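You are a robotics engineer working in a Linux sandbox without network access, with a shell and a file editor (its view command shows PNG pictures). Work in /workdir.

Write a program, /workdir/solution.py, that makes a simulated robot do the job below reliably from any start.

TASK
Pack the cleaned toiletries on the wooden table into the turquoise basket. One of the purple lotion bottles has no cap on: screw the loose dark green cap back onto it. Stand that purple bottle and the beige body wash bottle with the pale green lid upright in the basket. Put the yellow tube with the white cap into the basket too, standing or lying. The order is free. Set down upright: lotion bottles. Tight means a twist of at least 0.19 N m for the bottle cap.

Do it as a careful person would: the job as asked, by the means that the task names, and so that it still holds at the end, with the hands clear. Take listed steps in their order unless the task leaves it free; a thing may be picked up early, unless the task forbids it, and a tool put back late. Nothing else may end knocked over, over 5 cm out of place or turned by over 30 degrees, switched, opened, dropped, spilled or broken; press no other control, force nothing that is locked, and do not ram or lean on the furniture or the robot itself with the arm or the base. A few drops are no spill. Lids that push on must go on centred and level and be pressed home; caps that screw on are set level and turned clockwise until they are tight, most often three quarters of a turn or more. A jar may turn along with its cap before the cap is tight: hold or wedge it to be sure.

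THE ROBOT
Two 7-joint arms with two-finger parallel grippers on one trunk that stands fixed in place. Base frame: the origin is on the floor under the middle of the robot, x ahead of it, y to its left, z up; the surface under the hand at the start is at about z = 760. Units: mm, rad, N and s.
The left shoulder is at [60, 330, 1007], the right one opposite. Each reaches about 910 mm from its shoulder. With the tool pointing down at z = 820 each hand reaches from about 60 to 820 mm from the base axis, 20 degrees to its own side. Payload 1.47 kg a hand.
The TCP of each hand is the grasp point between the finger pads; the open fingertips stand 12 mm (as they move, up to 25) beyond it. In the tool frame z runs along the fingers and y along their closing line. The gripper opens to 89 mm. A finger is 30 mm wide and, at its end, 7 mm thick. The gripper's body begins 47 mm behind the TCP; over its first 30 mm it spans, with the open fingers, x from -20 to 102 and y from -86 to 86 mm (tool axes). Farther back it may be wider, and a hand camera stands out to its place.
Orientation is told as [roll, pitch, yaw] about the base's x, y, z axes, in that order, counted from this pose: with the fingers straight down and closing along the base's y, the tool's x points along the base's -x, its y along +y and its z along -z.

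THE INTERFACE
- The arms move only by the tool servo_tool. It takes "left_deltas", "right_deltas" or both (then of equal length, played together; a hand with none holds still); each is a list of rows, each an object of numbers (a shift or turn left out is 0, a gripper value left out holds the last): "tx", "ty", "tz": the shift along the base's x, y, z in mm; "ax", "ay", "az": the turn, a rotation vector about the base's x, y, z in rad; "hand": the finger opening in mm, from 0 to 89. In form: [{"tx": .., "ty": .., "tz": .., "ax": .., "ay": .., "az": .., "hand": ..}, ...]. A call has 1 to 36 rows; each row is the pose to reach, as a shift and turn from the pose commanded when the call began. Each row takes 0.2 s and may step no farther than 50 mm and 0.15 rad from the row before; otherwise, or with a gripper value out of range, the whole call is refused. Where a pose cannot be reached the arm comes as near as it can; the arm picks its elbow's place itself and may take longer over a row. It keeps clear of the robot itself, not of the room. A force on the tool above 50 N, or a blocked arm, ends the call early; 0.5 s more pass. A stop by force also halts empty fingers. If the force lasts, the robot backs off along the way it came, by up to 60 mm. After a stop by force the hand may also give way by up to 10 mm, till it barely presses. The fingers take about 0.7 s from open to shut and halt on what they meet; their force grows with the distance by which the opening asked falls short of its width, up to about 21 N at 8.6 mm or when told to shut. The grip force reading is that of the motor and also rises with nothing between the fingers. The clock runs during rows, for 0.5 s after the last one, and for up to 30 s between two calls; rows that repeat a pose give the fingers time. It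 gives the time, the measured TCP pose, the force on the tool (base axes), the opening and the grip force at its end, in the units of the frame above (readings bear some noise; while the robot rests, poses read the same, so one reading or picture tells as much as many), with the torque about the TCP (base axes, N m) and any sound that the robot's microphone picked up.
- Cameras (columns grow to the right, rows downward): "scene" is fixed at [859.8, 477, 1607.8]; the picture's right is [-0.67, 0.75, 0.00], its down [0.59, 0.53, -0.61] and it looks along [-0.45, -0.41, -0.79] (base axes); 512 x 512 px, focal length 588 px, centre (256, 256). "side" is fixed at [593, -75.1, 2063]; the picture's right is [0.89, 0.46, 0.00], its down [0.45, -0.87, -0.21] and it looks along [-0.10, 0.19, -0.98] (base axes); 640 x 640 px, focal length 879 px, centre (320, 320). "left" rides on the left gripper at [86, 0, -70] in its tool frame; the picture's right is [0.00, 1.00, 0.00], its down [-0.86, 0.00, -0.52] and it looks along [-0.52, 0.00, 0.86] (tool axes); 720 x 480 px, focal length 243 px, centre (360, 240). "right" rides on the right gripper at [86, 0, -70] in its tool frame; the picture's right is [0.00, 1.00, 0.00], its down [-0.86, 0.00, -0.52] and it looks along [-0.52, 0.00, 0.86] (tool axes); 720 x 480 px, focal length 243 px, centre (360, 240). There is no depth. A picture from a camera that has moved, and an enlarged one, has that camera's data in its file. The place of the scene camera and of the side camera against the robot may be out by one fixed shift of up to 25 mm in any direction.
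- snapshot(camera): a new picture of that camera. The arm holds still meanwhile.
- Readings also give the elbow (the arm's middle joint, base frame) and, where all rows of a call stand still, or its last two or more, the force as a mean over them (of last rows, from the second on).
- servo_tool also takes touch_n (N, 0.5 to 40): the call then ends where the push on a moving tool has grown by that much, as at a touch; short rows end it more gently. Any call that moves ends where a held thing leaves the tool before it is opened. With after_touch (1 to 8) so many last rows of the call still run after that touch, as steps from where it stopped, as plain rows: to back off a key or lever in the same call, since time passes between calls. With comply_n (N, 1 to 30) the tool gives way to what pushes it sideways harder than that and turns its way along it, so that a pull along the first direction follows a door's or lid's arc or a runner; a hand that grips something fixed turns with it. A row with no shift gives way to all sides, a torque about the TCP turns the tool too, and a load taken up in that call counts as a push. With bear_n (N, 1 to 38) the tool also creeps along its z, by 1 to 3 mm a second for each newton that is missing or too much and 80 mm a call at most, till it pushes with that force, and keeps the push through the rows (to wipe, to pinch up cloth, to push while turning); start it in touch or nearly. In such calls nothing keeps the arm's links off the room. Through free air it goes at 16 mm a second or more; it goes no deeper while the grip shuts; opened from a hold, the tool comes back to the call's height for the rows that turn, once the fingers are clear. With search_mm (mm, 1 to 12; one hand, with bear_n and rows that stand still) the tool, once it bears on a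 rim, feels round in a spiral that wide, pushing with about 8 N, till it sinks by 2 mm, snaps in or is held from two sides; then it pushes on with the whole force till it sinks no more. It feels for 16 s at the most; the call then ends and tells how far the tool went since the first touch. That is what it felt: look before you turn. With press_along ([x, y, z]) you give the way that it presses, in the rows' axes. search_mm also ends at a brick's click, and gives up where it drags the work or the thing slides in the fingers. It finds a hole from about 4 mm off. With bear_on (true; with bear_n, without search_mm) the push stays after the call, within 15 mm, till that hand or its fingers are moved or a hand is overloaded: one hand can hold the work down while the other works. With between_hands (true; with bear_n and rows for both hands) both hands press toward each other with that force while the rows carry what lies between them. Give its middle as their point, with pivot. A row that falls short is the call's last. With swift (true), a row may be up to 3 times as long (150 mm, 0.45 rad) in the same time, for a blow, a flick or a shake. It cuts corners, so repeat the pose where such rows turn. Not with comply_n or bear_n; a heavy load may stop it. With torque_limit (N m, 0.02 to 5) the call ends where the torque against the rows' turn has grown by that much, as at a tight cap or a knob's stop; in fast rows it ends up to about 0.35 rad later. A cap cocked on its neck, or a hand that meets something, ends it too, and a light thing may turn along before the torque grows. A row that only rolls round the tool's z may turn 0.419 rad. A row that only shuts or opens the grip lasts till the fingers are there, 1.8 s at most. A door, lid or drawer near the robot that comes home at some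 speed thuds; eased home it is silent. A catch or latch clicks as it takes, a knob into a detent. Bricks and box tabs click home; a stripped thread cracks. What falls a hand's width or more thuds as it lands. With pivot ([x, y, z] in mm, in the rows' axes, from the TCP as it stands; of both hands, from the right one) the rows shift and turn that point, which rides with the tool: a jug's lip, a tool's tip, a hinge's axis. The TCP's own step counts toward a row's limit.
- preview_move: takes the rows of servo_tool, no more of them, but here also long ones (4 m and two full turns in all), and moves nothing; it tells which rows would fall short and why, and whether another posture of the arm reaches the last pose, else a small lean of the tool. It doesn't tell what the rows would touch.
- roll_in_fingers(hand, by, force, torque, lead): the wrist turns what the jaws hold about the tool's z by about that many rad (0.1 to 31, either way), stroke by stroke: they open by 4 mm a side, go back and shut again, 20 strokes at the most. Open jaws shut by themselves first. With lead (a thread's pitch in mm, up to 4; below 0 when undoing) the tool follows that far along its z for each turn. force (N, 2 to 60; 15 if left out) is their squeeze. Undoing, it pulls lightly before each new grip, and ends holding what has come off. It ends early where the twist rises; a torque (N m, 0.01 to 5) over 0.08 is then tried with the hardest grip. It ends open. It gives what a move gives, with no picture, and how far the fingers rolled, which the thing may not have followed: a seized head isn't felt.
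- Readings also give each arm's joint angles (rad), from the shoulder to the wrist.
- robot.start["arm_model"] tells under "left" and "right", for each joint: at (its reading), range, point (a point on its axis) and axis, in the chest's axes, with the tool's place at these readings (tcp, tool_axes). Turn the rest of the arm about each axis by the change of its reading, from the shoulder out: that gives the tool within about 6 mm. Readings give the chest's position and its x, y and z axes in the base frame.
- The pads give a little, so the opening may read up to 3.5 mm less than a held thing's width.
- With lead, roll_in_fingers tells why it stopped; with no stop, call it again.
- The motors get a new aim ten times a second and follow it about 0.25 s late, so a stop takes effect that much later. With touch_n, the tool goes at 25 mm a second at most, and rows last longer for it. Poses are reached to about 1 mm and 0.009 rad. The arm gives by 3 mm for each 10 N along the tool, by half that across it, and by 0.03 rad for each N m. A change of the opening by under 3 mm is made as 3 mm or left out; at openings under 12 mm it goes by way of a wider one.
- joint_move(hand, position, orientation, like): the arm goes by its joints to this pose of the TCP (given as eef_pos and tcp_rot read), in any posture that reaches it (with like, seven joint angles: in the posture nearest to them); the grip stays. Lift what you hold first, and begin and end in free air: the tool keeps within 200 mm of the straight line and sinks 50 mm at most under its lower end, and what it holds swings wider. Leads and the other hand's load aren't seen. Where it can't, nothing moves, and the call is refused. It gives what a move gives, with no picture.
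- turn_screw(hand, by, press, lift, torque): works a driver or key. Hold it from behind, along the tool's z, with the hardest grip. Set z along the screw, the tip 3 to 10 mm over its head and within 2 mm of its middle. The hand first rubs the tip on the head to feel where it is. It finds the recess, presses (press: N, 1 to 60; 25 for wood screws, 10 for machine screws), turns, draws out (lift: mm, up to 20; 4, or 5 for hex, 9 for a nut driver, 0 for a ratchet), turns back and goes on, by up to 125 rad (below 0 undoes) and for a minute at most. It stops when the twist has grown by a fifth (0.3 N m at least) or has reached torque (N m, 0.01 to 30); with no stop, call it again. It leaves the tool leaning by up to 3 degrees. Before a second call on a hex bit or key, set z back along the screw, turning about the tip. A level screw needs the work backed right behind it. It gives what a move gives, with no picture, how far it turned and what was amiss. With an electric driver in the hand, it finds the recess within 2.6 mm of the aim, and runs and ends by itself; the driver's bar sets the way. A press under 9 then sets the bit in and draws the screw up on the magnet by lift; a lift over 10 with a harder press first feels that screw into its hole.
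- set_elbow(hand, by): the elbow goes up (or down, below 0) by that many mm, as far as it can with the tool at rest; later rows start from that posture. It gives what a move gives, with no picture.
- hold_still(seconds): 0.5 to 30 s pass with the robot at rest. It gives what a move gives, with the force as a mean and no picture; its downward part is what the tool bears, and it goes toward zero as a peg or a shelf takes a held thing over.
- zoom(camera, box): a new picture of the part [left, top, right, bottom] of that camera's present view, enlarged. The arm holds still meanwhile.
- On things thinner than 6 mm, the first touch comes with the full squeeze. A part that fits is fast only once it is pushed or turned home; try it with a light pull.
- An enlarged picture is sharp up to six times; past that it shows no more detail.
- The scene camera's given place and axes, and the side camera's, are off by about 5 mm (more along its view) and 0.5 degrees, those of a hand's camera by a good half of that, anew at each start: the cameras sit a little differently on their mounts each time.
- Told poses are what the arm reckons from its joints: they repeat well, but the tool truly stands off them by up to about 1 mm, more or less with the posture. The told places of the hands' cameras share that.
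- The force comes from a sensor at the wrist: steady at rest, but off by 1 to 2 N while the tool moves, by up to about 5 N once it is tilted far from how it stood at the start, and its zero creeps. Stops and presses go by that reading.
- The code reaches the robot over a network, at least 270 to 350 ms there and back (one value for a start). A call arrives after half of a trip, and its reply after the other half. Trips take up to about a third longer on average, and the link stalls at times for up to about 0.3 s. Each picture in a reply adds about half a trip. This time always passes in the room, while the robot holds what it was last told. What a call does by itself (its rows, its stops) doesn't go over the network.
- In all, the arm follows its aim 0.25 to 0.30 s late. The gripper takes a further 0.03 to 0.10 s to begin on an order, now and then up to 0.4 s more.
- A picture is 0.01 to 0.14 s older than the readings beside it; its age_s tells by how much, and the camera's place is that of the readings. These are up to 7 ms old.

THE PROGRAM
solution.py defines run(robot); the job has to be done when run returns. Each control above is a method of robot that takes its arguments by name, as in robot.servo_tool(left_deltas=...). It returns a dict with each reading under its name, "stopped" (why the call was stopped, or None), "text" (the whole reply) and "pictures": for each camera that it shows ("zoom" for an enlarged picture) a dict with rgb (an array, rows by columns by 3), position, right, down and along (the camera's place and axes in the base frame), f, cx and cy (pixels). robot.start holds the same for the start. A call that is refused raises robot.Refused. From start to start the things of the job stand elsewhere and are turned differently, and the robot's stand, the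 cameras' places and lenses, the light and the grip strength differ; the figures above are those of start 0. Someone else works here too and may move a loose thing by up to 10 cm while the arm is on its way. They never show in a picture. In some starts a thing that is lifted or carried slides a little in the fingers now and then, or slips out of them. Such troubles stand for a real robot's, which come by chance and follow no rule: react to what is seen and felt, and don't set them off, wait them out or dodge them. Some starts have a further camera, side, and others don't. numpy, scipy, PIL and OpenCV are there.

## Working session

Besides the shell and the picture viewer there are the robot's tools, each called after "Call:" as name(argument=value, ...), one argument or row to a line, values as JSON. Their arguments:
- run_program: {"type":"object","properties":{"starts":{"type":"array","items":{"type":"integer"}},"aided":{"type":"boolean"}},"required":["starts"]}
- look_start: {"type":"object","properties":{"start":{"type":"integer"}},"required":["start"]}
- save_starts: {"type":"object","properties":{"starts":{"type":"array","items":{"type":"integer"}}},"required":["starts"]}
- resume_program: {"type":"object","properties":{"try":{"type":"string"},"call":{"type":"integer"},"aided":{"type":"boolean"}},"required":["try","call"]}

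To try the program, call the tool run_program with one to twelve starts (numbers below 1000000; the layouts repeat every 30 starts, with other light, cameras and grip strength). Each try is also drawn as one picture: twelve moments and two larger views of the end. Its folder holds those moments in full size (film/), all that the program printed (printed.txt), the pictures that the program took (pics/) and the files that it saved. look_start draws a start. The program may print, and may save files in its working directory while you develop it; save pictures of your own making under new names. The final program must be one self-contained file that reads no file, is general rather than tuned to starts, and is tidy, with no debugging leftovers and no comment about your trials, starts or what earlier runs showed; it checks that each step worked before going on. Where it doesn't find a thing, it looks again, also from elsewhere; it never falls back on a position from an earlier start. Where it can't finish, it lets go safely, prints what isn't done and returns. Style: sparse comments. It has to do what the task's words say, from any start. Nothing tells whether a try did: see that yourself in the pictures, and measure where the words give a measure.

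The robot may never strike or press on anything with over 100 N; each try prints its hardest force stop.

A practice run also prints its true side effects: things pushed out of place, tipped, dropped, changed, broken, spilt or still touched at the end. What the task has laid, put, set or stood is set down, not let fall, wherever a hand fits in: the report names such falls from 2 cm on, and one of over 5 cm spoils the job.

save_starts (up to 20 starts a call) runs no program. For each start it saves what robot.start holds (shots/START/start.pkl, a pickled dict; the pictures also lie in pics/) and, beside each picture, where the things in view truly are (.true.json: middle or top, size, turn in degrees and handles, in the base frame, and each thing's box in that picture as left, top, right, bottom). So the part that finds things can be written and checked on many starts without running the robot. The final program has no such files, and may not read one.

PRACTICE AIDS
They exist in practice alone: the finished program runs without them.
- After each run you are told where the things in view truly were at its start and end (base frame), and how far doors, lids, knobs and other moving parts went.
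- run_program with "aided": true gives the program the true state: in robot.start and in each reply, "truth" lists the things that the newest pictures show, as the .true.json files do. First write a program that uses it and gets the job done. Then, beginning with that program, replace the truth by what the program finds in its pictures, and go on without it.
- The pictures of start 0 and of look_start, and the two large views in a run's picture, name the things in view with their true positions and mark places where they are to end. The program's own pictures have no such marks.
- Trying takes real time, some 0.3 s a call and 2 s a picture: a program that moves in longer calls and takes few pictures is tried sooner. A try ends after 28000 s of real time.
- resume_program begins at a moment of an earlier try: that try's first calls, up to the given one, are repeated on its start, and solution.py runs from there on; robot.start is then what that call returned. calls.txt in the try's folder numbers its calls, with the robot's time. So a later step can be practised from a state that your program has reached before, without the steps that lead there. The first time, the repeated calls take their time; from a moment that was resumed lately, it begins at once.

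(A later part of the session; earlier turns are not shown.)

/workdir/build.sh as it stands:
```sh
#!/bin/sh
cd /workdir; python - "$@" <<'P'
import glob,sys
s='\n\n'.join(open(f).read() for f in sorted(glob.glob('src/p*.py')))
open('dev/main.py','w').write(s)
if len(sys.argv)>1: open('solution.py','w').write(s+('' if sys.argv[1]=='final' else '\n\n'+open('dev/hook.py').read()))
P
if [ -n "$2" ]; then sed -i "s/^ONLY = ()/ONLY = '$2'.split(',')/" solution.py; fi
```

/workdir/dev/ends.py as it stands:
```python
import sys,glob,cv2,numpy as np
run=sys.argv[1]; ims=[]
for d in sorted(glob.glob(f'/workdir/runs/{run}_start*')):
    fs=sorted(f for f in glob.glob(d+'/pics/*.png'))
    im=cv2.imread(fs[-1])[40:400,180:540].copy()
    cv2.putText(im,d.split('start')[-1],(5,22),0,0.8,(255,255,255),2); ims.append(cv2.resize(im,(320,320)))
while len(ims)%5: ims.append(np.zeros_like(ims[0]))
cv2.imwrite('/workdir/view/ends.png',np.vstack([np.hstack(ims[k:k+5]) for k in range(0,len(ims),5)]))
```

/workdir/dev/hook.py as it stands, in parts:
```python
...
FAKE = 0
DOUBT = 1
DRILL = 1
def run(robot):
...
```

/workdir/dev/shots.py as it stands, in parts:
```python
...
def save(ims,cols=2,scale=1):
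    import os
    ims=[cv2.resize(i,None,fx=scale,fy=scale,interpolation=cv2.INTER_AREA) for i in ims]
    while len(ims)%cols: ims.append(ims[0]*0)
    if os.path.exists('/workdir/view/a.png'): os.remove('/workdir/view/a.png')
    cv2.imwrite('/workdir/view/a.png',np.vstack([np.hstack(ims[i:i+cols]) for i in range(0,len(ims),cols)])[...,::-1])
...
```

Call:
run_program(
  starts=[6026,6055,6087,6093,6131,6169,6194,6210,6248,6298],
)

```text
start 6026: the program ran to its end; ended at 344 s after 174 calls; force stops 0; side effects: none; picture: runs/045_start6026/film.png
truly, at the start (base frame, mm): slim lotion bottle middle [652.0, -150.0, 840.0], turned 147.0 degrees; basket top [476.0, 137.0, 764.0], turned -84.0 degrees; body wash bottle middle [255.0, -106.0, 821.0], turned -30.0 degrees; sun lotion tube middle [741.0, 103.0, 774.0], turned 19.0 degrees; plastic basket middle [476.0, 137.0, 800.0], turned -84.0 degrees; body wash bottle lid middle [255.0, -106.0, 889.0], turned to -0.0 degrees (shut 0.0, open 150.0); bottle cap middle [390.0, -100.0, 775.0], turned -90.0 degrees; wipes pack flap middle [427.0, -353.0, 797.0], turned to -0.0 degrees (shut 0.0, open 176.0); wet wipe middle [428.0, -358.0, 783.0], its own corners [[508.0, -292.0, 783.0], [330.0, -322.0, 783.0], [337.0, -359.0, 784.0], [514.0, -329.0, 784.0]], 66% lying open; wipes pack middle [427.0, -353.0, 778.0], turned -170.0 degrees
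truly, at the end (base frame, mm): slim lotion bottle middle [511.0, 79.0, 843.0], turned -104.0 degrees; basket top [476.0, 137.0, 764.0], turned -84.0 degrees; body wash bottle middle [438.0, 193.0, 824.0], turned 61.0 degrees; sun lotion tube middle [477.0, 140.0, 777.0], turned -23.0 degrees; plastic basket middle [476.0, 137.0, 800.0], turned -84.0 degrees; body wash bottle lid middle [438.0, 193.0, 892.0], turned to -0.0 degrees (shut 0.0, open 150.0); wipes pack flap middle [427.0, -353.0, 797.0], turned to -0.0 degrees (shut 0.0, open 176.0); wet wipe middle [428.0, -358.0, 783.0], its own corners [[508.0, -292.0, 783.0], [330.0, -322.0, 783.0], [337.0, -359.0, 784.0], [514.0, -329.0, 784.0]], 66% lying open; wipes pack middle [427.0, -353.0, 778.0], turned -170.0 degrees; bottle cap middle [511.0, 79.0, 923.0], turned -8.0 degrees; sponge middle [550.0, 570.0, 776.0]
truly, parts that move: body wash bottle lid turns from 0 (shut) to 150 (open) degrees: -0 at the start, -0 to -0 on the way, -0 at the end; wipes pack flap turns from 0 (shut) to 176 (open) degrees: -0 at the start, -0 to -0 on the way, -0 at the end; shampoo bottle lid turns from 0 (shut) to 150 (open) degrees: -0 at the start, -0 to -0 on the way, -0 at the end
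All is packed, and the cap is tight.

start 6055: the program ran to its end; ended at 363 s after 165 calls; force stops 0; side effects: none; picture: runs/045_start6055/film.png
truly, at the start (base frame, mm): slim lotion bottle middle [796.0, -120.0, 840.0], turned -36.0 degrees; basket top [621.0, 267.0, 764.0], turned -179.0 degrees; body wash bottle middle [397.0, 95.0, 821.0], turned 158.0 degrees; sun lotion tube middle [672.0, -178.0, 774.0], turned -129.0 degrees; plastic basket middle [621.0, 267.0, 800.0], turned -179.0 degrees; body wash bottle lid middle [397.0, 95.0, 889.0], turned to -0.0 degrees (shut 0.0, open 150.0); bottle cap middle [490.0, -200.0, 775.0], turned -90.0 degrees; tube cap middle [624.0, -138.0, 780.0], turned -129.0 degrees; wipes pack flap middle [527.0, -453.0, 797.0], turned to -0.0 degrees (shut 0.0, open 176.0); wet wipe middle [528.0, -458.0, 783.0], its own corners [[608.0, -392.0, 783.0], [430.0, -422.0, 783.0], [437.0, -459.0, 784.0], [614.0, -429.0, 784.0]], 66% lying open; wipes pack middle [527.0, -454.0, 778.0], turned -170.0 degrees
truly, at the end (base frame, mm): slim lotion bottle middle [561.0, 234.0, 843.0], turned -14.0 degrees; basket top [621.0, 267.0, 764.0], turned -179.0 degrees; body wash bottle middle [678.0, 303.0, 824.0], turned -174.0 degrees; sun lotion tube middle [641.0, 254.0, 777.0], turned -118.0 degrees; plastic basket middle [621.0, 267.0, 800.0], turned -179.0 degrees; bottle cap middle [561.0, 234.0, 923.0], turned -80.0 degrees; wipes pack flap middle [527.0, -453.0, 797.0], turned to -0.0 degrees (shut 0.0, open 176.0); wet wipe middle [528.0, -458.0, 783.0], its own corners [[608.0, -392.0, 783.0], [430.0, -422.0, 783.0], [437.0, -459.0, 784.0], [614.0, -429.0, 784.0]], 66% lying open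; wipes pack middle [527.0, -454.0, 778.0], turned -170.0 degrees; body wash bottle lid middle [678.0, 303.0, 892.0], turned to -0.0 degrees (shut 0.0, open 150.0); tube cap middle [587.0, 284.0, 783.0], turned -118.0 degrees
truly, parts that move: body wash bottle lid turns from 0 (shut) to 150 (open) degrees: -0 at the start, -0 to -0 on the way, -0 at the end; wipes pack flap turns from 0 (shut) to 176 (open) degrees: -0 at the start, -0 to -0 on the way, -0 at the end; shampoo bottle lid turns from 0 (shut) to 150 (open) degrees: -0 at the start, -0 to -0 on the way, -0 at the end
All is packed, and the cap is tight.

start 6087: the program ran to its end; ended at 405 s after 194 calls; force stops 0; side effects: none; picture: runs/045_start6087/film.png
truly, at the start (base frame, mm): slim lotion bottle middle [710.0, -249.0, 840.0], turned -178.0 degrees; basket top [751.0, 229.0, 764.0], turned 46.0 degrees; body wash bottle middle [653.0, -22.0, 821.0], turned -174.0 degrees; sun lotion tube middle [884.0, -20.0, 774.0], turned 134.0 degrees; plastic basket middle [751.0, 229.0, 800.0], turned 46.0 degrees; body wash bottle lid middle [653.0, -22.0, 889.0], turned to -0.0 degrees (shut 0.0, open 150.0)
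truly, at the end (base frame, mm): slim lotion bottle middle [732.0, 166.0, 843.0], turned -153.0 degrees; basket top [751.0, 229.0, 764.0], turned 46.0 degrees; body wash bottle middle [767.0, 296.0, 824.0], turned -134.0 degrees; sun lotion tube middle [752.0, 227.0, 777.0], turned 106.0 degrees; plastic basket middle [751.0, 229.0, 800.0], turned 46.0 degrees; wipes pack flap middle [627.0, -403.0, 797.0], turned to -0.0 degrees (shut 0.0, open 176.0)
truly, parts that move: body wash bottle lid turns from 0 (shut) to 150 (open) degrees: -0 at the start, -0 to -0 on the way, -0 at the end; wipes pack flap turns from 0 (shut) to 176 (open) degrees: -0 at the start, -0 to -0 on the way, -0 at the end; shampoo bottle lid turns from 0 (shut) to 150 (open) degrees: -0 at the start, -0 to -0 on the way, -0 at the end; soap pump slides from 0 (shut) to 13 (open) mm: -0 at the start, -0 to -0 on the way, -0 at the end
All is packed, and the cap is tight.

start 6093: the program ran to its end; ended at 391 s after 200 calls; force stops 0; side effects: none; picture: runs/045_start6093/film.png
truly, at the start (base frame, mm): slim lotion bottle middle [665.0, 17.0, 840.0], turned 39.0 degrees; basket top [761.0, 240.0, 764.0], turned -117.0 degrees; body wash bottle middle [441.0, -5.0, 821.0], turned 151.0 degrees; sun lotion tube middle [757.0, -51.0, 774.0], turned -7.0 degrees; plastic basket middle [761.0, 240.0, 800.0], turned -117.0 degrees; body wash bottle lid middle [441.0, -5.0, 889.0], turned to -0.0 degrees (shut 0.0, open 150.0); bottle cap middle [540.0, -100.0, 775.0], turned -90.0 degrees; wipes pack flap middle [577.0, -353.0, 797.0], turned to -0.0 degrees (shut 0.0, open 176.0); wet wipe middle [578.0, -358.0, 783.0], its own corners [[658.0, -292.0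, 783.0], [480.0, -322.0, 783.0], [487.0, -359.0, 784.0], [664.0, -329.0, 784.0]], 66% lying open; wipes pack middle [577.0, -354.0, 778.0], turned -170.0 degrees
truly, at the end (base frame, mm): slim lotion bottle middle [752.0, 175.0, 843.0], turned 33.0 degrees; basket top [761.0, 240.0, 764.0], turned -117.0 degrees; body wash bottle middle [774.0, 306.0, 824.0], turned -177.0 degrees; sun lotion tube middle [751.0, 234.0, 777.0], turned -74.0 degrees; plastic basket middle [761.0, 240.0, 800.0], turned -117.0 degrees; wipes pack flap middle [577.0, -353.0, 797.0], turned to -0.0 degrees (shut 0.0, open 176.0); wet wipe middle [578.0, -358.0, 783.0], its own corners [[658.0, -292.0, 783.0], [480.0, -322.0, 783.0], [487.0, -359.0, 784.0], [664.0, -329.0, 784.0]], 66% lying open; wipes pack middle [577.0, -354.0, 778.0], turned -170.0 degrees
truly, parts that move: body wash bottle lid turns from 0 (shut) to 150 (open) degrees: -0 at the start, -0 to -0 on the way, -0 at the end; wipes pack flap turns from 0 (shut) to 176 (open) degrees: -0 at the start, -0 to -0 on the way, -0 at the end; shampoo bottle lid turns from 0 (shut) to 150 (open) degrees: -0 at the start, -0 to -0 on the way, -0 at the end
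All is packed, and the cap is tight.

start 6131: the program ran to its end; ended at 462 s after 225 calls; force stops 0; side effects: none; picture: runs/045_start6131/film.png
truly, at the start (base frame, mm): slim lotion bottle middle [710.0, -53.0, 840.0], turned -30.0 degrees; basket top [771.0, 377.0, 764.0], turned 157.0 degrees; body wash bottle middle [462.0, 21.0, 821.0], turned -68.0 degrees; sun lotion tube middle [967.0, 151.0, 774.0], turned 98.0 degrees; plastic basket middle [771.0, 377.0, 800.0], turned 157.0 degrees; body wash bottle lid middle [462.0, 21.0, 889.0], turned to -0.0 degrees (shut 0.0, open 150.0); wipes pack flap middle [627.0, -353.0, 797.0], turned to -0.0 degrees (shut 0.0, open 176.0); wet wipe middle [628.0, -358.0, 783.0], its own corners [[708.0, -292.0, 783.0], [530.0, -322.0, 783.0], [537.0, -359.0, 784.0], [714.0, -329.0, 784.0]], 66% lying open; wipes pack middle [627.0, -354.0, 778.0], turned -170.0 degrees
truly, at the end (base frame, mm): slim lotion bottle middle [814.0, 327.0, 843.0], turned -4.0 degrees; basket top [771.0, 377.0, 764.0], turned 157.0 degrees; body wash bottle middle [725.0, 429.0, 824.0], turned -168.0 degrees; sun lotion tube middle [771.0, 378.0, 777.0], turned 95.0 degrees; plastic basket middle [771.0, 377.0, 800.0], turned 157.0 degrees; wipes pack flap middle [627.0, -353.0, 797.0], turned to -0.0 degrees (shut 0.0, open 176.0)
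truly, parts that move: body wash bottle lid turns from 0 (shut) to 150 (open) degrees: -0 at the start, -0 to -0 on the way, -0 at the end; wipes pack flap turns from 0 (shut) to 176 (open) degrees: -0 at the start, -0 to -0 on the way, -0 at the end; shampoo bottle lid turns from 0 (shut) to 150 (open) degrees: -0 at the start, -0 to -0 on the way, -0 at the end; soap pump slides from 0 (shut) to 13 (open) mm: -0 at the start, -0 to -0 on the way, -0 at the end
Looking again: the tube slipped out of the fingers
All is packed, and the cap is tight.

start 6169: the program ran to its end; ended at 475 s after 216 calls; force stops 0; side effects: none; picture: runs/045_start6169/film.png
truly, at the start (base frame, mm): slim lotion bottle middle [683.0, -45.0, 840.0], turned -29.0 degrees; basket top [666.0, 188.0, 764.0], turned -150.0 degrees; body wash bottle middle [412.0, -88.0, 821.0], turned -144.0 degrees; sun lotion tube middle [915.0, 114.0, 774.0], turned 43.0 degrees; plastic basket middle [666.0, 188.0, 800.0], turned -150.0 degrees; body wash bottle lid middle [412.0, -88.0, 889.0], turned to -0.0 degrees (shut 0.0, open 150.0); bottle cap middle [540.0, -150.0, 775.0], turned -90.0 degrees; wipes pack flap middle [577.0, -403.0, 797.0], turned to -0.0 degrees (shut 0.0, open 176.0); wet wipe middle [578.0, -408.0, 783.0], its own corners [[658.0, -342.0, 783.0], [480.0, -372.0, 783.0], [487.0, -409.0, 784.0], [664.0, -379.0, 784.0]], 66% lying open; wipes pack middle [577.0, -404.0, 778.0], turned -170.0 degrees
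truly, at the end (base frame, mm): slim lotion bottle middle [668.0, 249.0, 843.0], turned 36.0 degrees; basket top [634.0, 193.0, 764.0], turned -148.0 degrees; body wash bottle middle [598.0, 131.0, 824.0], turned -150.0 degrees; sun lotion tube middle [635.0, 192.0, 777.0], turned 92.0 degrees; plastic basket middle [634.0, 193.0, 800.0], turned -148.0 degrees; wipes pack flap middle [577.0, -403.0, 797.0], turned to -0.0 degrees (shut 0.0, open 176.0); bottle cap middle [668.0, 249.0, 923.0], turned -42.0 degrees; wet wipe middle [578.0, -408.0, 783.0], its own corners [[658.0, -342.0, 783.0], [480.0, -372.0, 783.0], [487.0, -409.0, 784.0], [664.0, -379.0, 784.0]], 66% lying open; wipes pack middle [577.0, -404.0, 778.0], turned -170.0 degrees; body wash bottle lid middle [598.0, 131.0, 892.0], turned to -0.0 degrees (shut 0.0, open 150.0)
truly, parts that move: body wash bottle lid turns from 0 (shut) to 150 (open) degrees: -0 at the start, -0 to -0 on the way, -0 at the end; wipes pack flap turns from 0 (shut) to 176 (open) degrees: -0 at the start, -0 to -0 on the way, -0 at the end; shampoo bottle lid turns from 0 (shut) to 150 (open) degrees: -0 at the start, -0 to -0 on the way, -0 at the end
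All is packed, and the cap is tight.

start 6194: the program ran to its end; ended at 434 s after 212 calls; force stops 0; side effects: none; picture: runs/045_start6194/film.png
truly, at the start (base frame, mm): slim lotion bottle middle [736.0, -222.0, 840.0], turned 159.0 degrees; basket top [686.0, 276.0, 764.0], turned -56.0 degrees; body wash bottle middle [543.0, -206.0, 821.0], turned -4.0 degrees; sun lotion tube middle [569.0, -158.0, 774.0], turned -82.0 degrees; plastic basket middle [686.0, 276.0, 800.0], turned -56.0 degrees; body wash bottle lid middle [543.0, -206.0, 889.0], turned to -0.0 degrees (shut 0.0, open 150.0); bottle cap middle [478.0, -152.0, 775.0], turned -97.0 degrees; tube cap middle [508.0, -168.0, 780.0], turned -82.0 degrees; wipes pack flap middle [527.0, -403.0, 797.0], turned to -0.0 degrees (shut 0.0, open 176.0)
truly, at the end (base frame, mm): slim lotion bottle middle [695.0, 209.0, 843.0], turned -44.0 degrees; basket top [686.0, 276.0, 764.0], turned -56.0 degrees; body wash bottle middle [678.0, 341.0, 824.0], turned -42.0 degrees; sun lotion tube middle [700.0, 268.0, 777.0], turned -117.0 degrees; plastic basket middle [686.0, 276.0, 800.0], turned -56.0 degrees; wipes pack flap middle [527.0, -403.0, 797.0], turned to -0.0 degrees (shut 0.0, open 176.0); wet wipe middle [528.0, -408.0, 783.0], its own corners [[608.0, -342.0, 783.0], [430.0, -372.0, 783.0], [437.0, -409.0, 784.0], [614.0, -379.0, 784.0]], 66% lying open; wipes pack middle [527.0, -404.0, 778.0], turned -170.0 degrees; body wash bottle lid middle [678.0, 341.0, 892.0], turned to -0.0 degrees (shut 0.0, open 150.0)
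truly, parts that move: body wash bottle lid turns from 0 (shut) to 150 (open) degrees: -0 at the start, -0 to -0 on the way, -0 at the end; wipes pack flap turns from 0 (shut) to 176 (open) degrees: -0 at the start, -0 to -0 on the way, -0 at the end; shampoo bottle lid turns from 0 (shut) to 150 (open) degrees: -0 at the start, -0 to -0 on the way, -0 at the end; soap pump slides from 0 (shut) to 13 (open) mm: -0 at the start, -0 to -0 on the way, -0 at the end
All is packed, and the cap is tight.

start 6210: the program ran to its end; ended at 390 s after 182 calls; force stops 0; side effects: none; picture: runs/045_start6210/film.png
truly, at the start (base frame, mm): slim lotion bottle middle [654.0, 1.0, 840.0], turned -61.0 degrees; basket top [606.0, 342.0, 764.0], turned -73.0 degrees; body wash bottle middle [530.0, 90.0, 821.0], turned -55.0 degrees; sun lotion tube middle [652.0, 154.0, 774.0], turned 154.0 degrees; plastic basket middle [606.0, 342.0, 800.0], turned -73.0 degrees; body wash bottle lid middle [530.0, 90.0, 889.0], turned to -0.0 degrees (shut 0.0, open 150.0); bottle cap middle [540.0, -100.0, 775.0], turned -90.0 degrees
truly, at the end (base frame, mm): slim lotion bottle middle [564.0, 395.0, 843.0], turned 74.0 degrees; basket top [605.0, 348.0, 764.0], turned -72.0 degrees; body wash bottle middle [645.0, 279.0, 824.0], turned 36.0 degrees; sun lotion tube middle [610.0, 353.0, 777.0], turned 168.0 degrees; plastic basket middle [605.0, 348.0, 800.0], turned -72.0 degrees; bottle cap middle [564.0, 395.0, 923.0], turned 46.0 degrees; body wash bottle lid middle [645.0, 279.0, 892.0], turned to -0.0 degrees (shut 0.0, open 150.0); wipes pack flap middle [577.0, -353.0, 797.0], turned to -0.0 degrees (shut 0.0, open 176.0); wet wipe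 middle [578.0, -358.0, 783.0], its own corners [[658.0, -292.0, 783.0], [480.0, -322.0, 783.0], [487.0, -359.0, 784.0], [664.0, -329.0, 784.0]], 66% lying open; wipes pack middle [577.0, -353.0, 778.0], turned -170.0 degrees
truly, parts that move: body wash bottle lid turns from 0 (shut) to 150 (open) degrees: -0 at the start, -0 to -0 on the way, -0 at the end; wipes pack flap turns from 0 (shut) to 176 (open) degrees: -0 at the start, -0 to -0 on the way, -0 at the end; shampoo bottle lid turns from 0 (shut) to 150 (open) degrees: -0 at the start, -0 to -0 on the way, -0 at the end
Looking again: the tube slipped out of the fingers
All is packed, and the cap is tight.

start 6248: the program ran to its end; ended at 325 s after 159 calls; force stops 0; side effects: none; picture: runs/045_start6248/film.png
truly, at the start (base frame, mm): slim lotion bottle middle [710.0, 147.0, 840.0], turned 135.0 degrees; basket top [733.0, 362.0, 764.0], turned 1.0 degrees; body wash bottle middle [444.0, 218.0, 821.0], turned -111.0 degrees; sun lotion tube middle [633.0, 95.0, 774.0], turned 164.0 degrees; plastic basket middle [733.0, 362.0, 800.0], turned 1.0 degrees; body wash bottle lid middle [444.0, 218.0, 889.0], turned to -0.0 degrees (shut 0.0, open 150.0); bottle cap middle [540.0, -100.0, 775.0], turned -90.0 degrees; tube cap middle [649.0, 155.0, 780.0], turned 164.0 degrees; wipes pack flap middle [577.0, -353.0, 797.0], turned to -0.0 degrees (shut 0.0, open 176.0); wet wipe middle [578.0, -358.0, 783.0], its own corners [[658.0, -292.0, 783.0], [480.0, -322.0, 783.0], [487.0, -359.0, 784.0], [664.0, -329.0, 784.0]], 66% lying open; wipes pack middle [577.0, -353.0, 778.0], turned -170.0 degrees
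truly, at the end (base frame, mm): slim lotion bottle middle [789.0, 392.0, 843.0], turned 161.0 degrees; basket top [733.0, 362.0, 764.0], turned 1.0 degrees; body wash bottle middle [670.0, 331.0, 824.0], turned -19.0 degrees; sun lotion tube middle [737.0, 361.0, 777.0], turned -122.0 degrees; plastic basket middle [733.0, 362.0, 800.0], turned 1.0 degrees; wipes pack flap middle [577.0, -353.0, 797.0], turned to -0.0 degrees (shut 0.0, open 176.0); body wash bottle lid middle [670.0, 331.0, 892.0], turned to -0.0 degrees (shut 0.0, open 150.0); wet wipe middle [578.0, -358.0, 783.0], its own corners [[658.0, -292.0, 783.0], [480.0, -322.0, 783.0], [487.0, -359.0, 784.0], [664.0, -329.0, 784.0]], 66% lying open; wipes pack middle [577.0, -353.0, 778.0], turned -170.0 degrees
truly, parts that move: body wash bottle lid turns from 0 (shut) to 150 (open) degrees: -0 at the start, -0 to -0 on the way, -0 at the end; wipes pack flap turns from 0 (shut) to 176 (open) degrees: -0 at the start, -0 to -0 on the way, -0 at the end; shampoo bottle lid turns from 0 (shut) to 150 (open) degrees: -0 at the start, -0 to -0 on the way, -0 at the end; soap pump slides from 0 (shut) to 13 (open) mm: -0 at the start, -0 to -0 on the way, -0 at the end
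All is packed, and the cap is tight.

start 6298: the program ran to its end; ended at 303 s after 136 calls; force stops 0; side effects: none; picture: runs/045_start6298/film.png
truly, at the start (base frame, mm): slim lotion bottle middle [555.0, 23.0, 840.0], turned -24.0 degrees; basket top [749.0, 165.0, 764.0], turned 69.0 degrees; body wash bottle middle [651.0, -36.0, 821.0], turned -166.0 degrees; sun lotion tube middle [671.0, -160.0, 774.0], turned -83.0 degrees; plastic basket middle [749.0, 165.0, 800.0], turned 69.0 degrees; bottle cap middle [490.0, -150.0, 775.0], turned -90.0 degrees; body wash bottle lid middle [651.0, -36.0, 889.0], turned to -0.0 degrees (shut 0.0, open 150.0); tube cap middle [609.0, -166.0, 780.0], turned -83.0 degrees
truly, at the end (base frame, mm): slim lotion bottle middle [756.0, 88.0, 843.0], turned 65.0 degrees; basket top [749.0, 165.0, 764.0], turned 69.0 degrees; body wash bottle middle [737.0, 229.0, 824.0], turned -114.0 degrees; sun lotion tube middle [769.0, 181.0, 777.0], turned -51.0 degrees; plastic basket middle [749.0, 165.0, 800.0], turned 69.0 degrees; wipes pack flap middle [527.0, -403.0, 797.0], turned to -0.0 degrees (shut 0.0, open 176.0); wet wipe middle [528.0, -408.0, 783.0], its own corners [[608.0, -342.0, 783.0], [430.0, -372.0, 783.0], [437.0, -409.0, 784.0], [614.0, -379.0, 784.0]], 66% lying open; wipes pack middle [527.0, -404.0, 778.0], turned -170.0 degrees
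truly, parts that move: body wash bottle lid turns from 0 (shut) to 150 (open) degrees: -0 at the start, -0 to -0 on the way, -0 at the end; wipes pack flap turns from 0 (shut) to 176 (open) degrees: -0 at the start, -0 to -0 on the way, -0 at the end; shampoo bottle lid turns from 0 (shut) to 150 (open) degrees: -0 at the start, -0 to -0 on the way, -0 at the end
All is packed, and the cap is tight.
```

```bash
cd /workdir/dev && python ends.py 045; ls /workdir/runs/045_start6210/pics | grep png | tr '\n' ' '; cut -c1-60 /workdir/runs/045_start6210/calls.txt | sed -n 14,70p | tr '\n' ';'
```

```text
000_left.png 000_right.png 000_scene.png 000_side.png 005_left.png 008_left.png 011_left.png 013_right.png 016_right.png 019_right.png 023_left.png 026_left.png 028_left.png 039_left.png 042_left.png 045_left.png 047_right.png 050_right.png 053_right.png 057_left.png 060_left.png 062_left.png 068_left.png 072_left.png 075_left.png 083_left.png 086_left.png 089_left.png 091_left.png 097_left.png 100_left.png 104_left.png 107_left.png 114_left.png 118_left.png 120_left.png 122_left.png 128_left.png 131_left.png 138_left.png 142_right.png 144_right.png 146_right.png 151_right.png 153_right.png 155_right.png 177_left.png 179_left.png 181_left.png 186_left.png 190_left.png 193_left.png 196_left.png 199_left.png 202_left.png 209_left.png 212_left.png 214_left.png 216_left.png 14 30.4 s snapshot;15 41.4 s servo_tool;16 45.6 s joint_move;17 45.9 s snapshot;18 49.0 s servo_tool;19 49.3 s snapshot;20 52.8 s servo_tool;21 53.1 s snapshot;22 55.0 s servo_tool;23 56.7 s servo_tool;24 58.4 s servo_tool;25 61.2 s servo_tool;26 65.4 s joint_move;27 67.3 s servo_tool;28 70.6 s joint_move;29 70.9 s snapshot;30 75.0 s joint_move;31 75.3 s snapshot;32 80.1 s joint_move;33 80.4 s snapshot;34 84.2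 s joint_move;35 84.5 s snapshot;36 88.6 s joint_move;37 88.9 s snapshot;38 93.7 s joint_move;39 94.0 s snapshot;40 105.3 s servo_tool;41 109.5 s joint_move;42 109.8 s snapshot;43 112.9 s servo_tool;44 113.2 s snapshot;45 116.7 s servo_tool;46 117.0 s snapshot;47 119.3 s servo_tool;48 121.5 s servo_tool;49 121.8 s preview_move;50 124.1 s servo_tool;51 124.4 s snapshot;52 125.0 s preview_move;53 127.6 s servo_tool;54 127.9 s snapshot;55 128.4 s preview_move;56 129.7 s servo_tool;57 130.0 s snapshot;58 131.6 s servo_tool;59 135.1 s servo_tool;60 136.5 s servo_tool;61 138.2 s servo_tool;62 143.0 s servo_tool;63 143.3 s snapshot;64 145.4 s servo_tool;65 148.6 s joint_move;66 148.9 s snapshot;67 150.8 s servo_tool;68 151.1 s snapshot;69 156.0 s servo_tool;70 156.3 s snapshot;
```

View /workdir/view/ends.png

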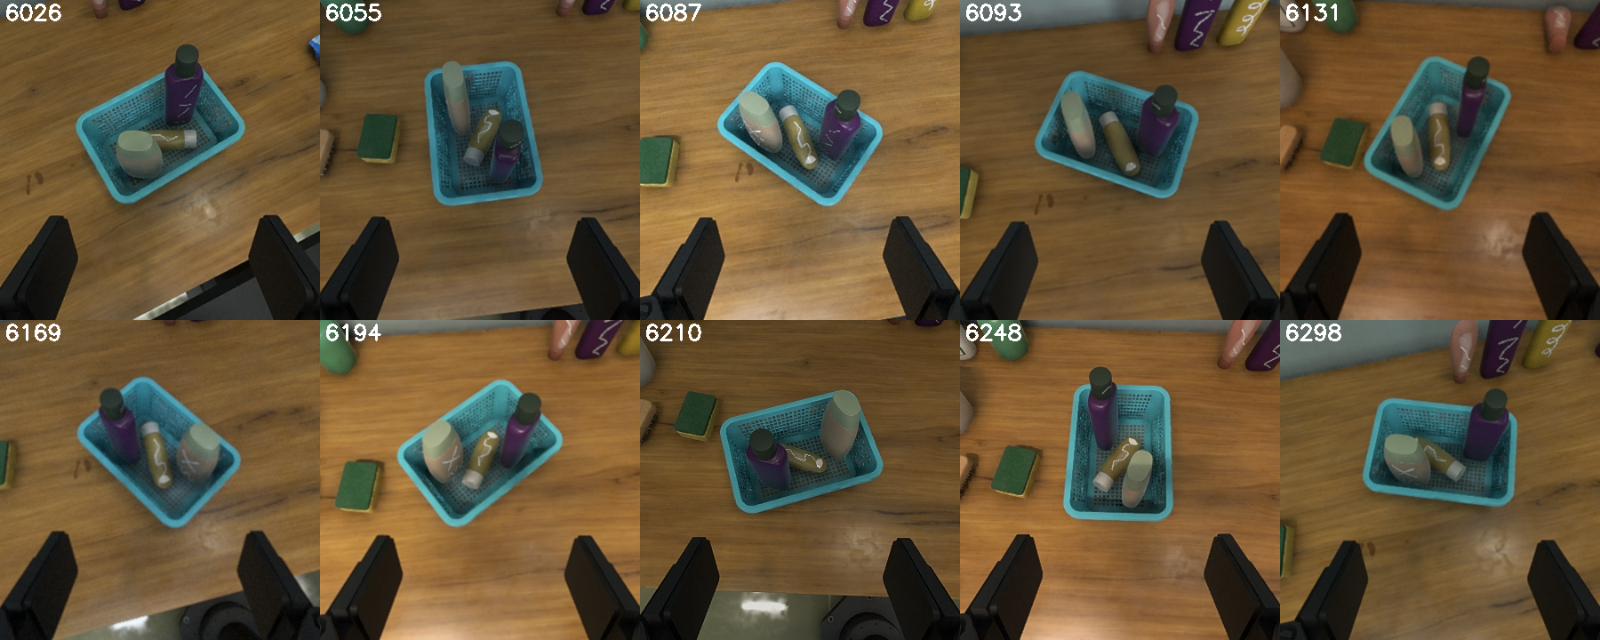

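View /workdir/runs/045_start6210/film.png

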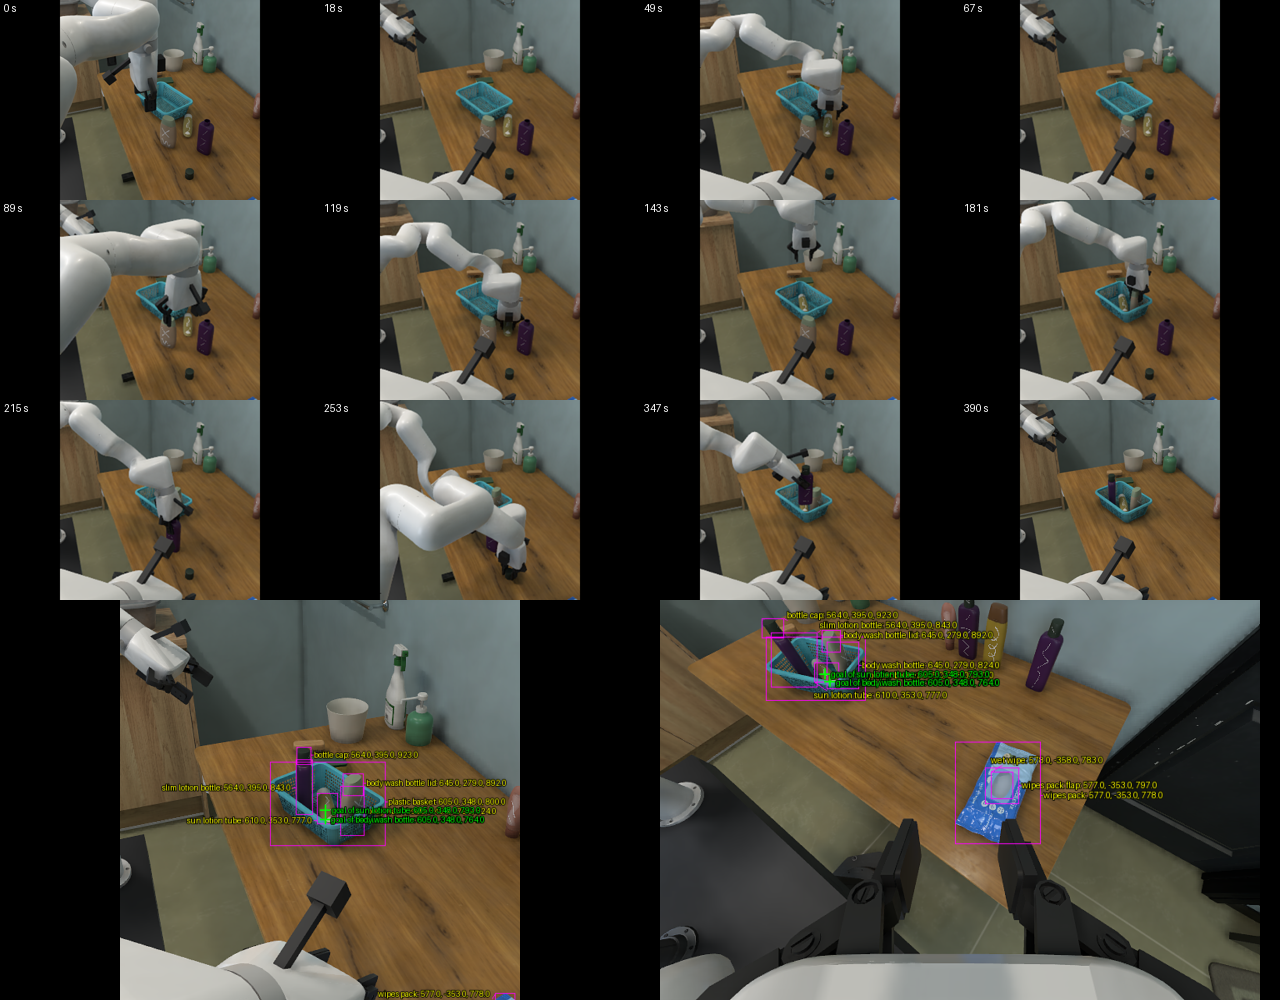

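```bash
cd /workdir && sed -i 's/^DOUBT = 1/DOUBT = 0/; s/^DRILL = 1/DRILL = 0/' dev/hook.py && ./build.sh dev
```

```text
(no output)
```

Call:
run_program(
  starts=[6210],
  aided=true,
)

```text
start 6210: the program ran to its end; ended at 319 s after 154 calls; force stops 0; side effects: none; picture: runs/046_start6210/film.png
truly, at the start (base frame, mm): slim lotion bottle middle [654.0, 1.0, 840.0], turned -61.0 degrees; basket top [606.0, 342.0, 764.0], turned -73.0 degrees; body wash bottle middle [530.0, 90.0, 821.0], turned -55.0 degrees; sun lotion tube middle [652.0, 154.0, 774.0], turned 154.0 degrees; plastic basket middle [606.0, 342.0, 800.0], turned -73.0 degrees; body wash bottle lid middle [530.0, 90.0, 889.0], turned to -0.0 degrees (shut 0.0, open 150.0); bottle cap middle [540.0, -100.0, 775.0], turned -90.0 degrees
truly, at the end (base frame, mm): slim lotion bottle middle [559.0, 390.0, 843.0], turned -93.0 degrees; basket top [606.0, 343.0, 764.0], turned -73.0 degrees; body wash bottle middle [645.0, 277.0, 824.0], turned 37.0 degrees; sun lotion tube middle [609.0, 355.0, 777.0], turned 167.0 degrees; plastic basket middle [606.0, 343.0, 800.0], turned -73.0 degrees; bottle cap middle [559.0, 390.0, 923.0], turned -113.0 degrees; body wash bottle lid middle [645.0, 277.0, 892.0], turned to -0.0 degrees (shut 0.0, open 150.0); wipes pack flap middle [577.0, -353.0, 797.0], turned to -0.0 degrees (shut 0.0, open 176.0); wet wipe middle [578.0, -358.0, 783.0], its own corners [[658.0, -292.0, 783.0], [480.0, -322.0, 783.0], [487.0, -359.0, 784.0], [664.0, -329.0, 784.0]], 66% lying open; wipes pack middle [577.0, -353.0, 778.0], turned -170.0 degrees
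truly, parts that move: body wash bottle lid turns from 0 (shut) to 150 (open) degrees: -0 at the start, -0 to -0 on the way, -0 at the end; wipes pack flap turns from 0 (shut) to 176 (open) degrees: -0 at the start, -0 to -0 on the way, -0 at the end; shampoo bottle lid turns from 0 (shut) to 150 (open) degrees: -0 at the start, -0 to -0 on the way, -0 at the end
All is packed, and the cap is tight.
```

```bash
cd /workdir && ./build.sh final && f=$(ls -d runs/046*)/log.txt && grep -n "T basket" $f; grep -B8 -A1 "T basket" $f | tail -n +4 | sed 's/q \[[^]]*\]//' | cut -c1-190 | head -50
```

```text
4:      T basket 606 342 800 -73 0
      T basket 606 342 800 -73 0
      T cap 540 -100 775 -90 0
```

```bash
cd /workdir/runs/045_start6210 && python - <<'E'
import glob,cv2,numpy as np
for f in sorted(glob.glob('film/*.png')):
    im=cv2.imread(f); h=cv2.cvtColor(im,cv2.COLOR_BGR2HSV); m=(h[...,0]>85)&(h[...,0]<102)&(h[...,1]>130)&(h[...,2]>70)
    m[300:]=0; m[:,420:]=0
    ys,xs=np.nonzero(m); print(f,m.sum(),'left',np.sort(xs)[8],'top',np.sort(ys)[8],'right',np.sort(xs)[-8],'bottom',np.sort(ys)[-8])
E
python - <<'E'
from PIL import Image, ImageDraw
fs=['028_left','062_left','068_left','072_left','075_left','083_left']
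out=Image.new('RGB',(3*480,2*320))
for k,f in enumerate(fs):
    im=Image.open(f'/workdir/runs/045_start6210/pics/{f}.png').convert('RGB').resize((480,320),Image.LANCZOS); ImageDraw.Draw(im).text((5,5),f,fill='yellow'); out.paste(im,(k%3*480,k//3*320))
out.save('/workdir/view/a.png')
E
```

```text
film/00_0s.png 2703 left 276 top 164 right 383 bottom 236
film/01_18s.png 3002 left 273 top 164 right 383 bottom 236
film/02_49s.png 2288 left 273 top 164 right 370 bottom 236
film/03_67s.png 2989 left 273 top 164 right 383 bottom 236
film/04_89s.png 1679 left 273 top 164 right 368 bottom 236
film/05_119s.png 1943 left 273 top 164 right 354 bottom 236
film/06_143s.png 2598 left 272 top 163 right 382 bottom 235
film/07_181s.png 1880 left 272 top 163 right 382 bottom 242
film/08_215s.png 891 left 272 top 175 right 382 bottom 228
film/09_253s.png 452 left 312 top 163 right 382 bottom 213
film/10_347s.png 1657 left 272 top 167 right 382 bottom 242
film/11_390s.png 2032 left 272 top 163 right 382 bottom 238
```

View /workdir/view/a.png

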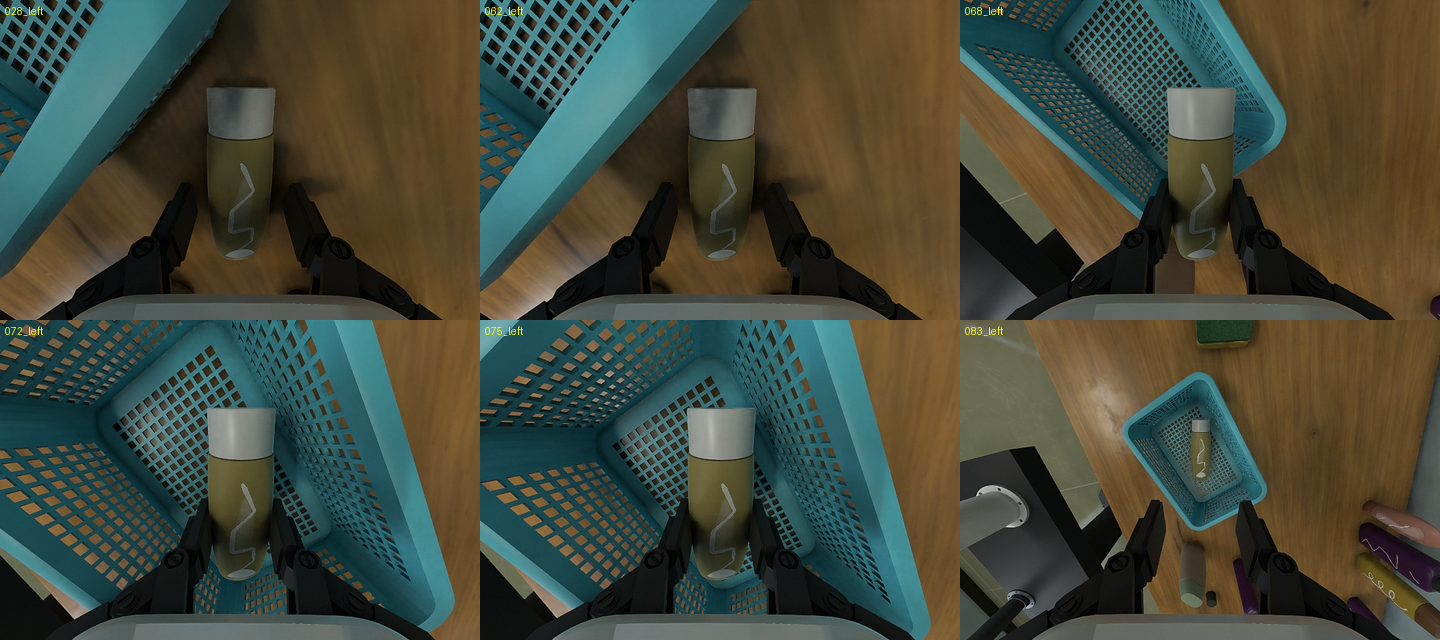

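```bash
cd /workdir && cmp solution.py dev/version_E.py && echo same; python -c "print([s%30 for s in (7021,7052,7085,7116,7147,7179,7210,7242,7273,7319)])"
```

```text
same
[1, 2, 5, 6, 7, 9, 10, 12, 13, 29]
```

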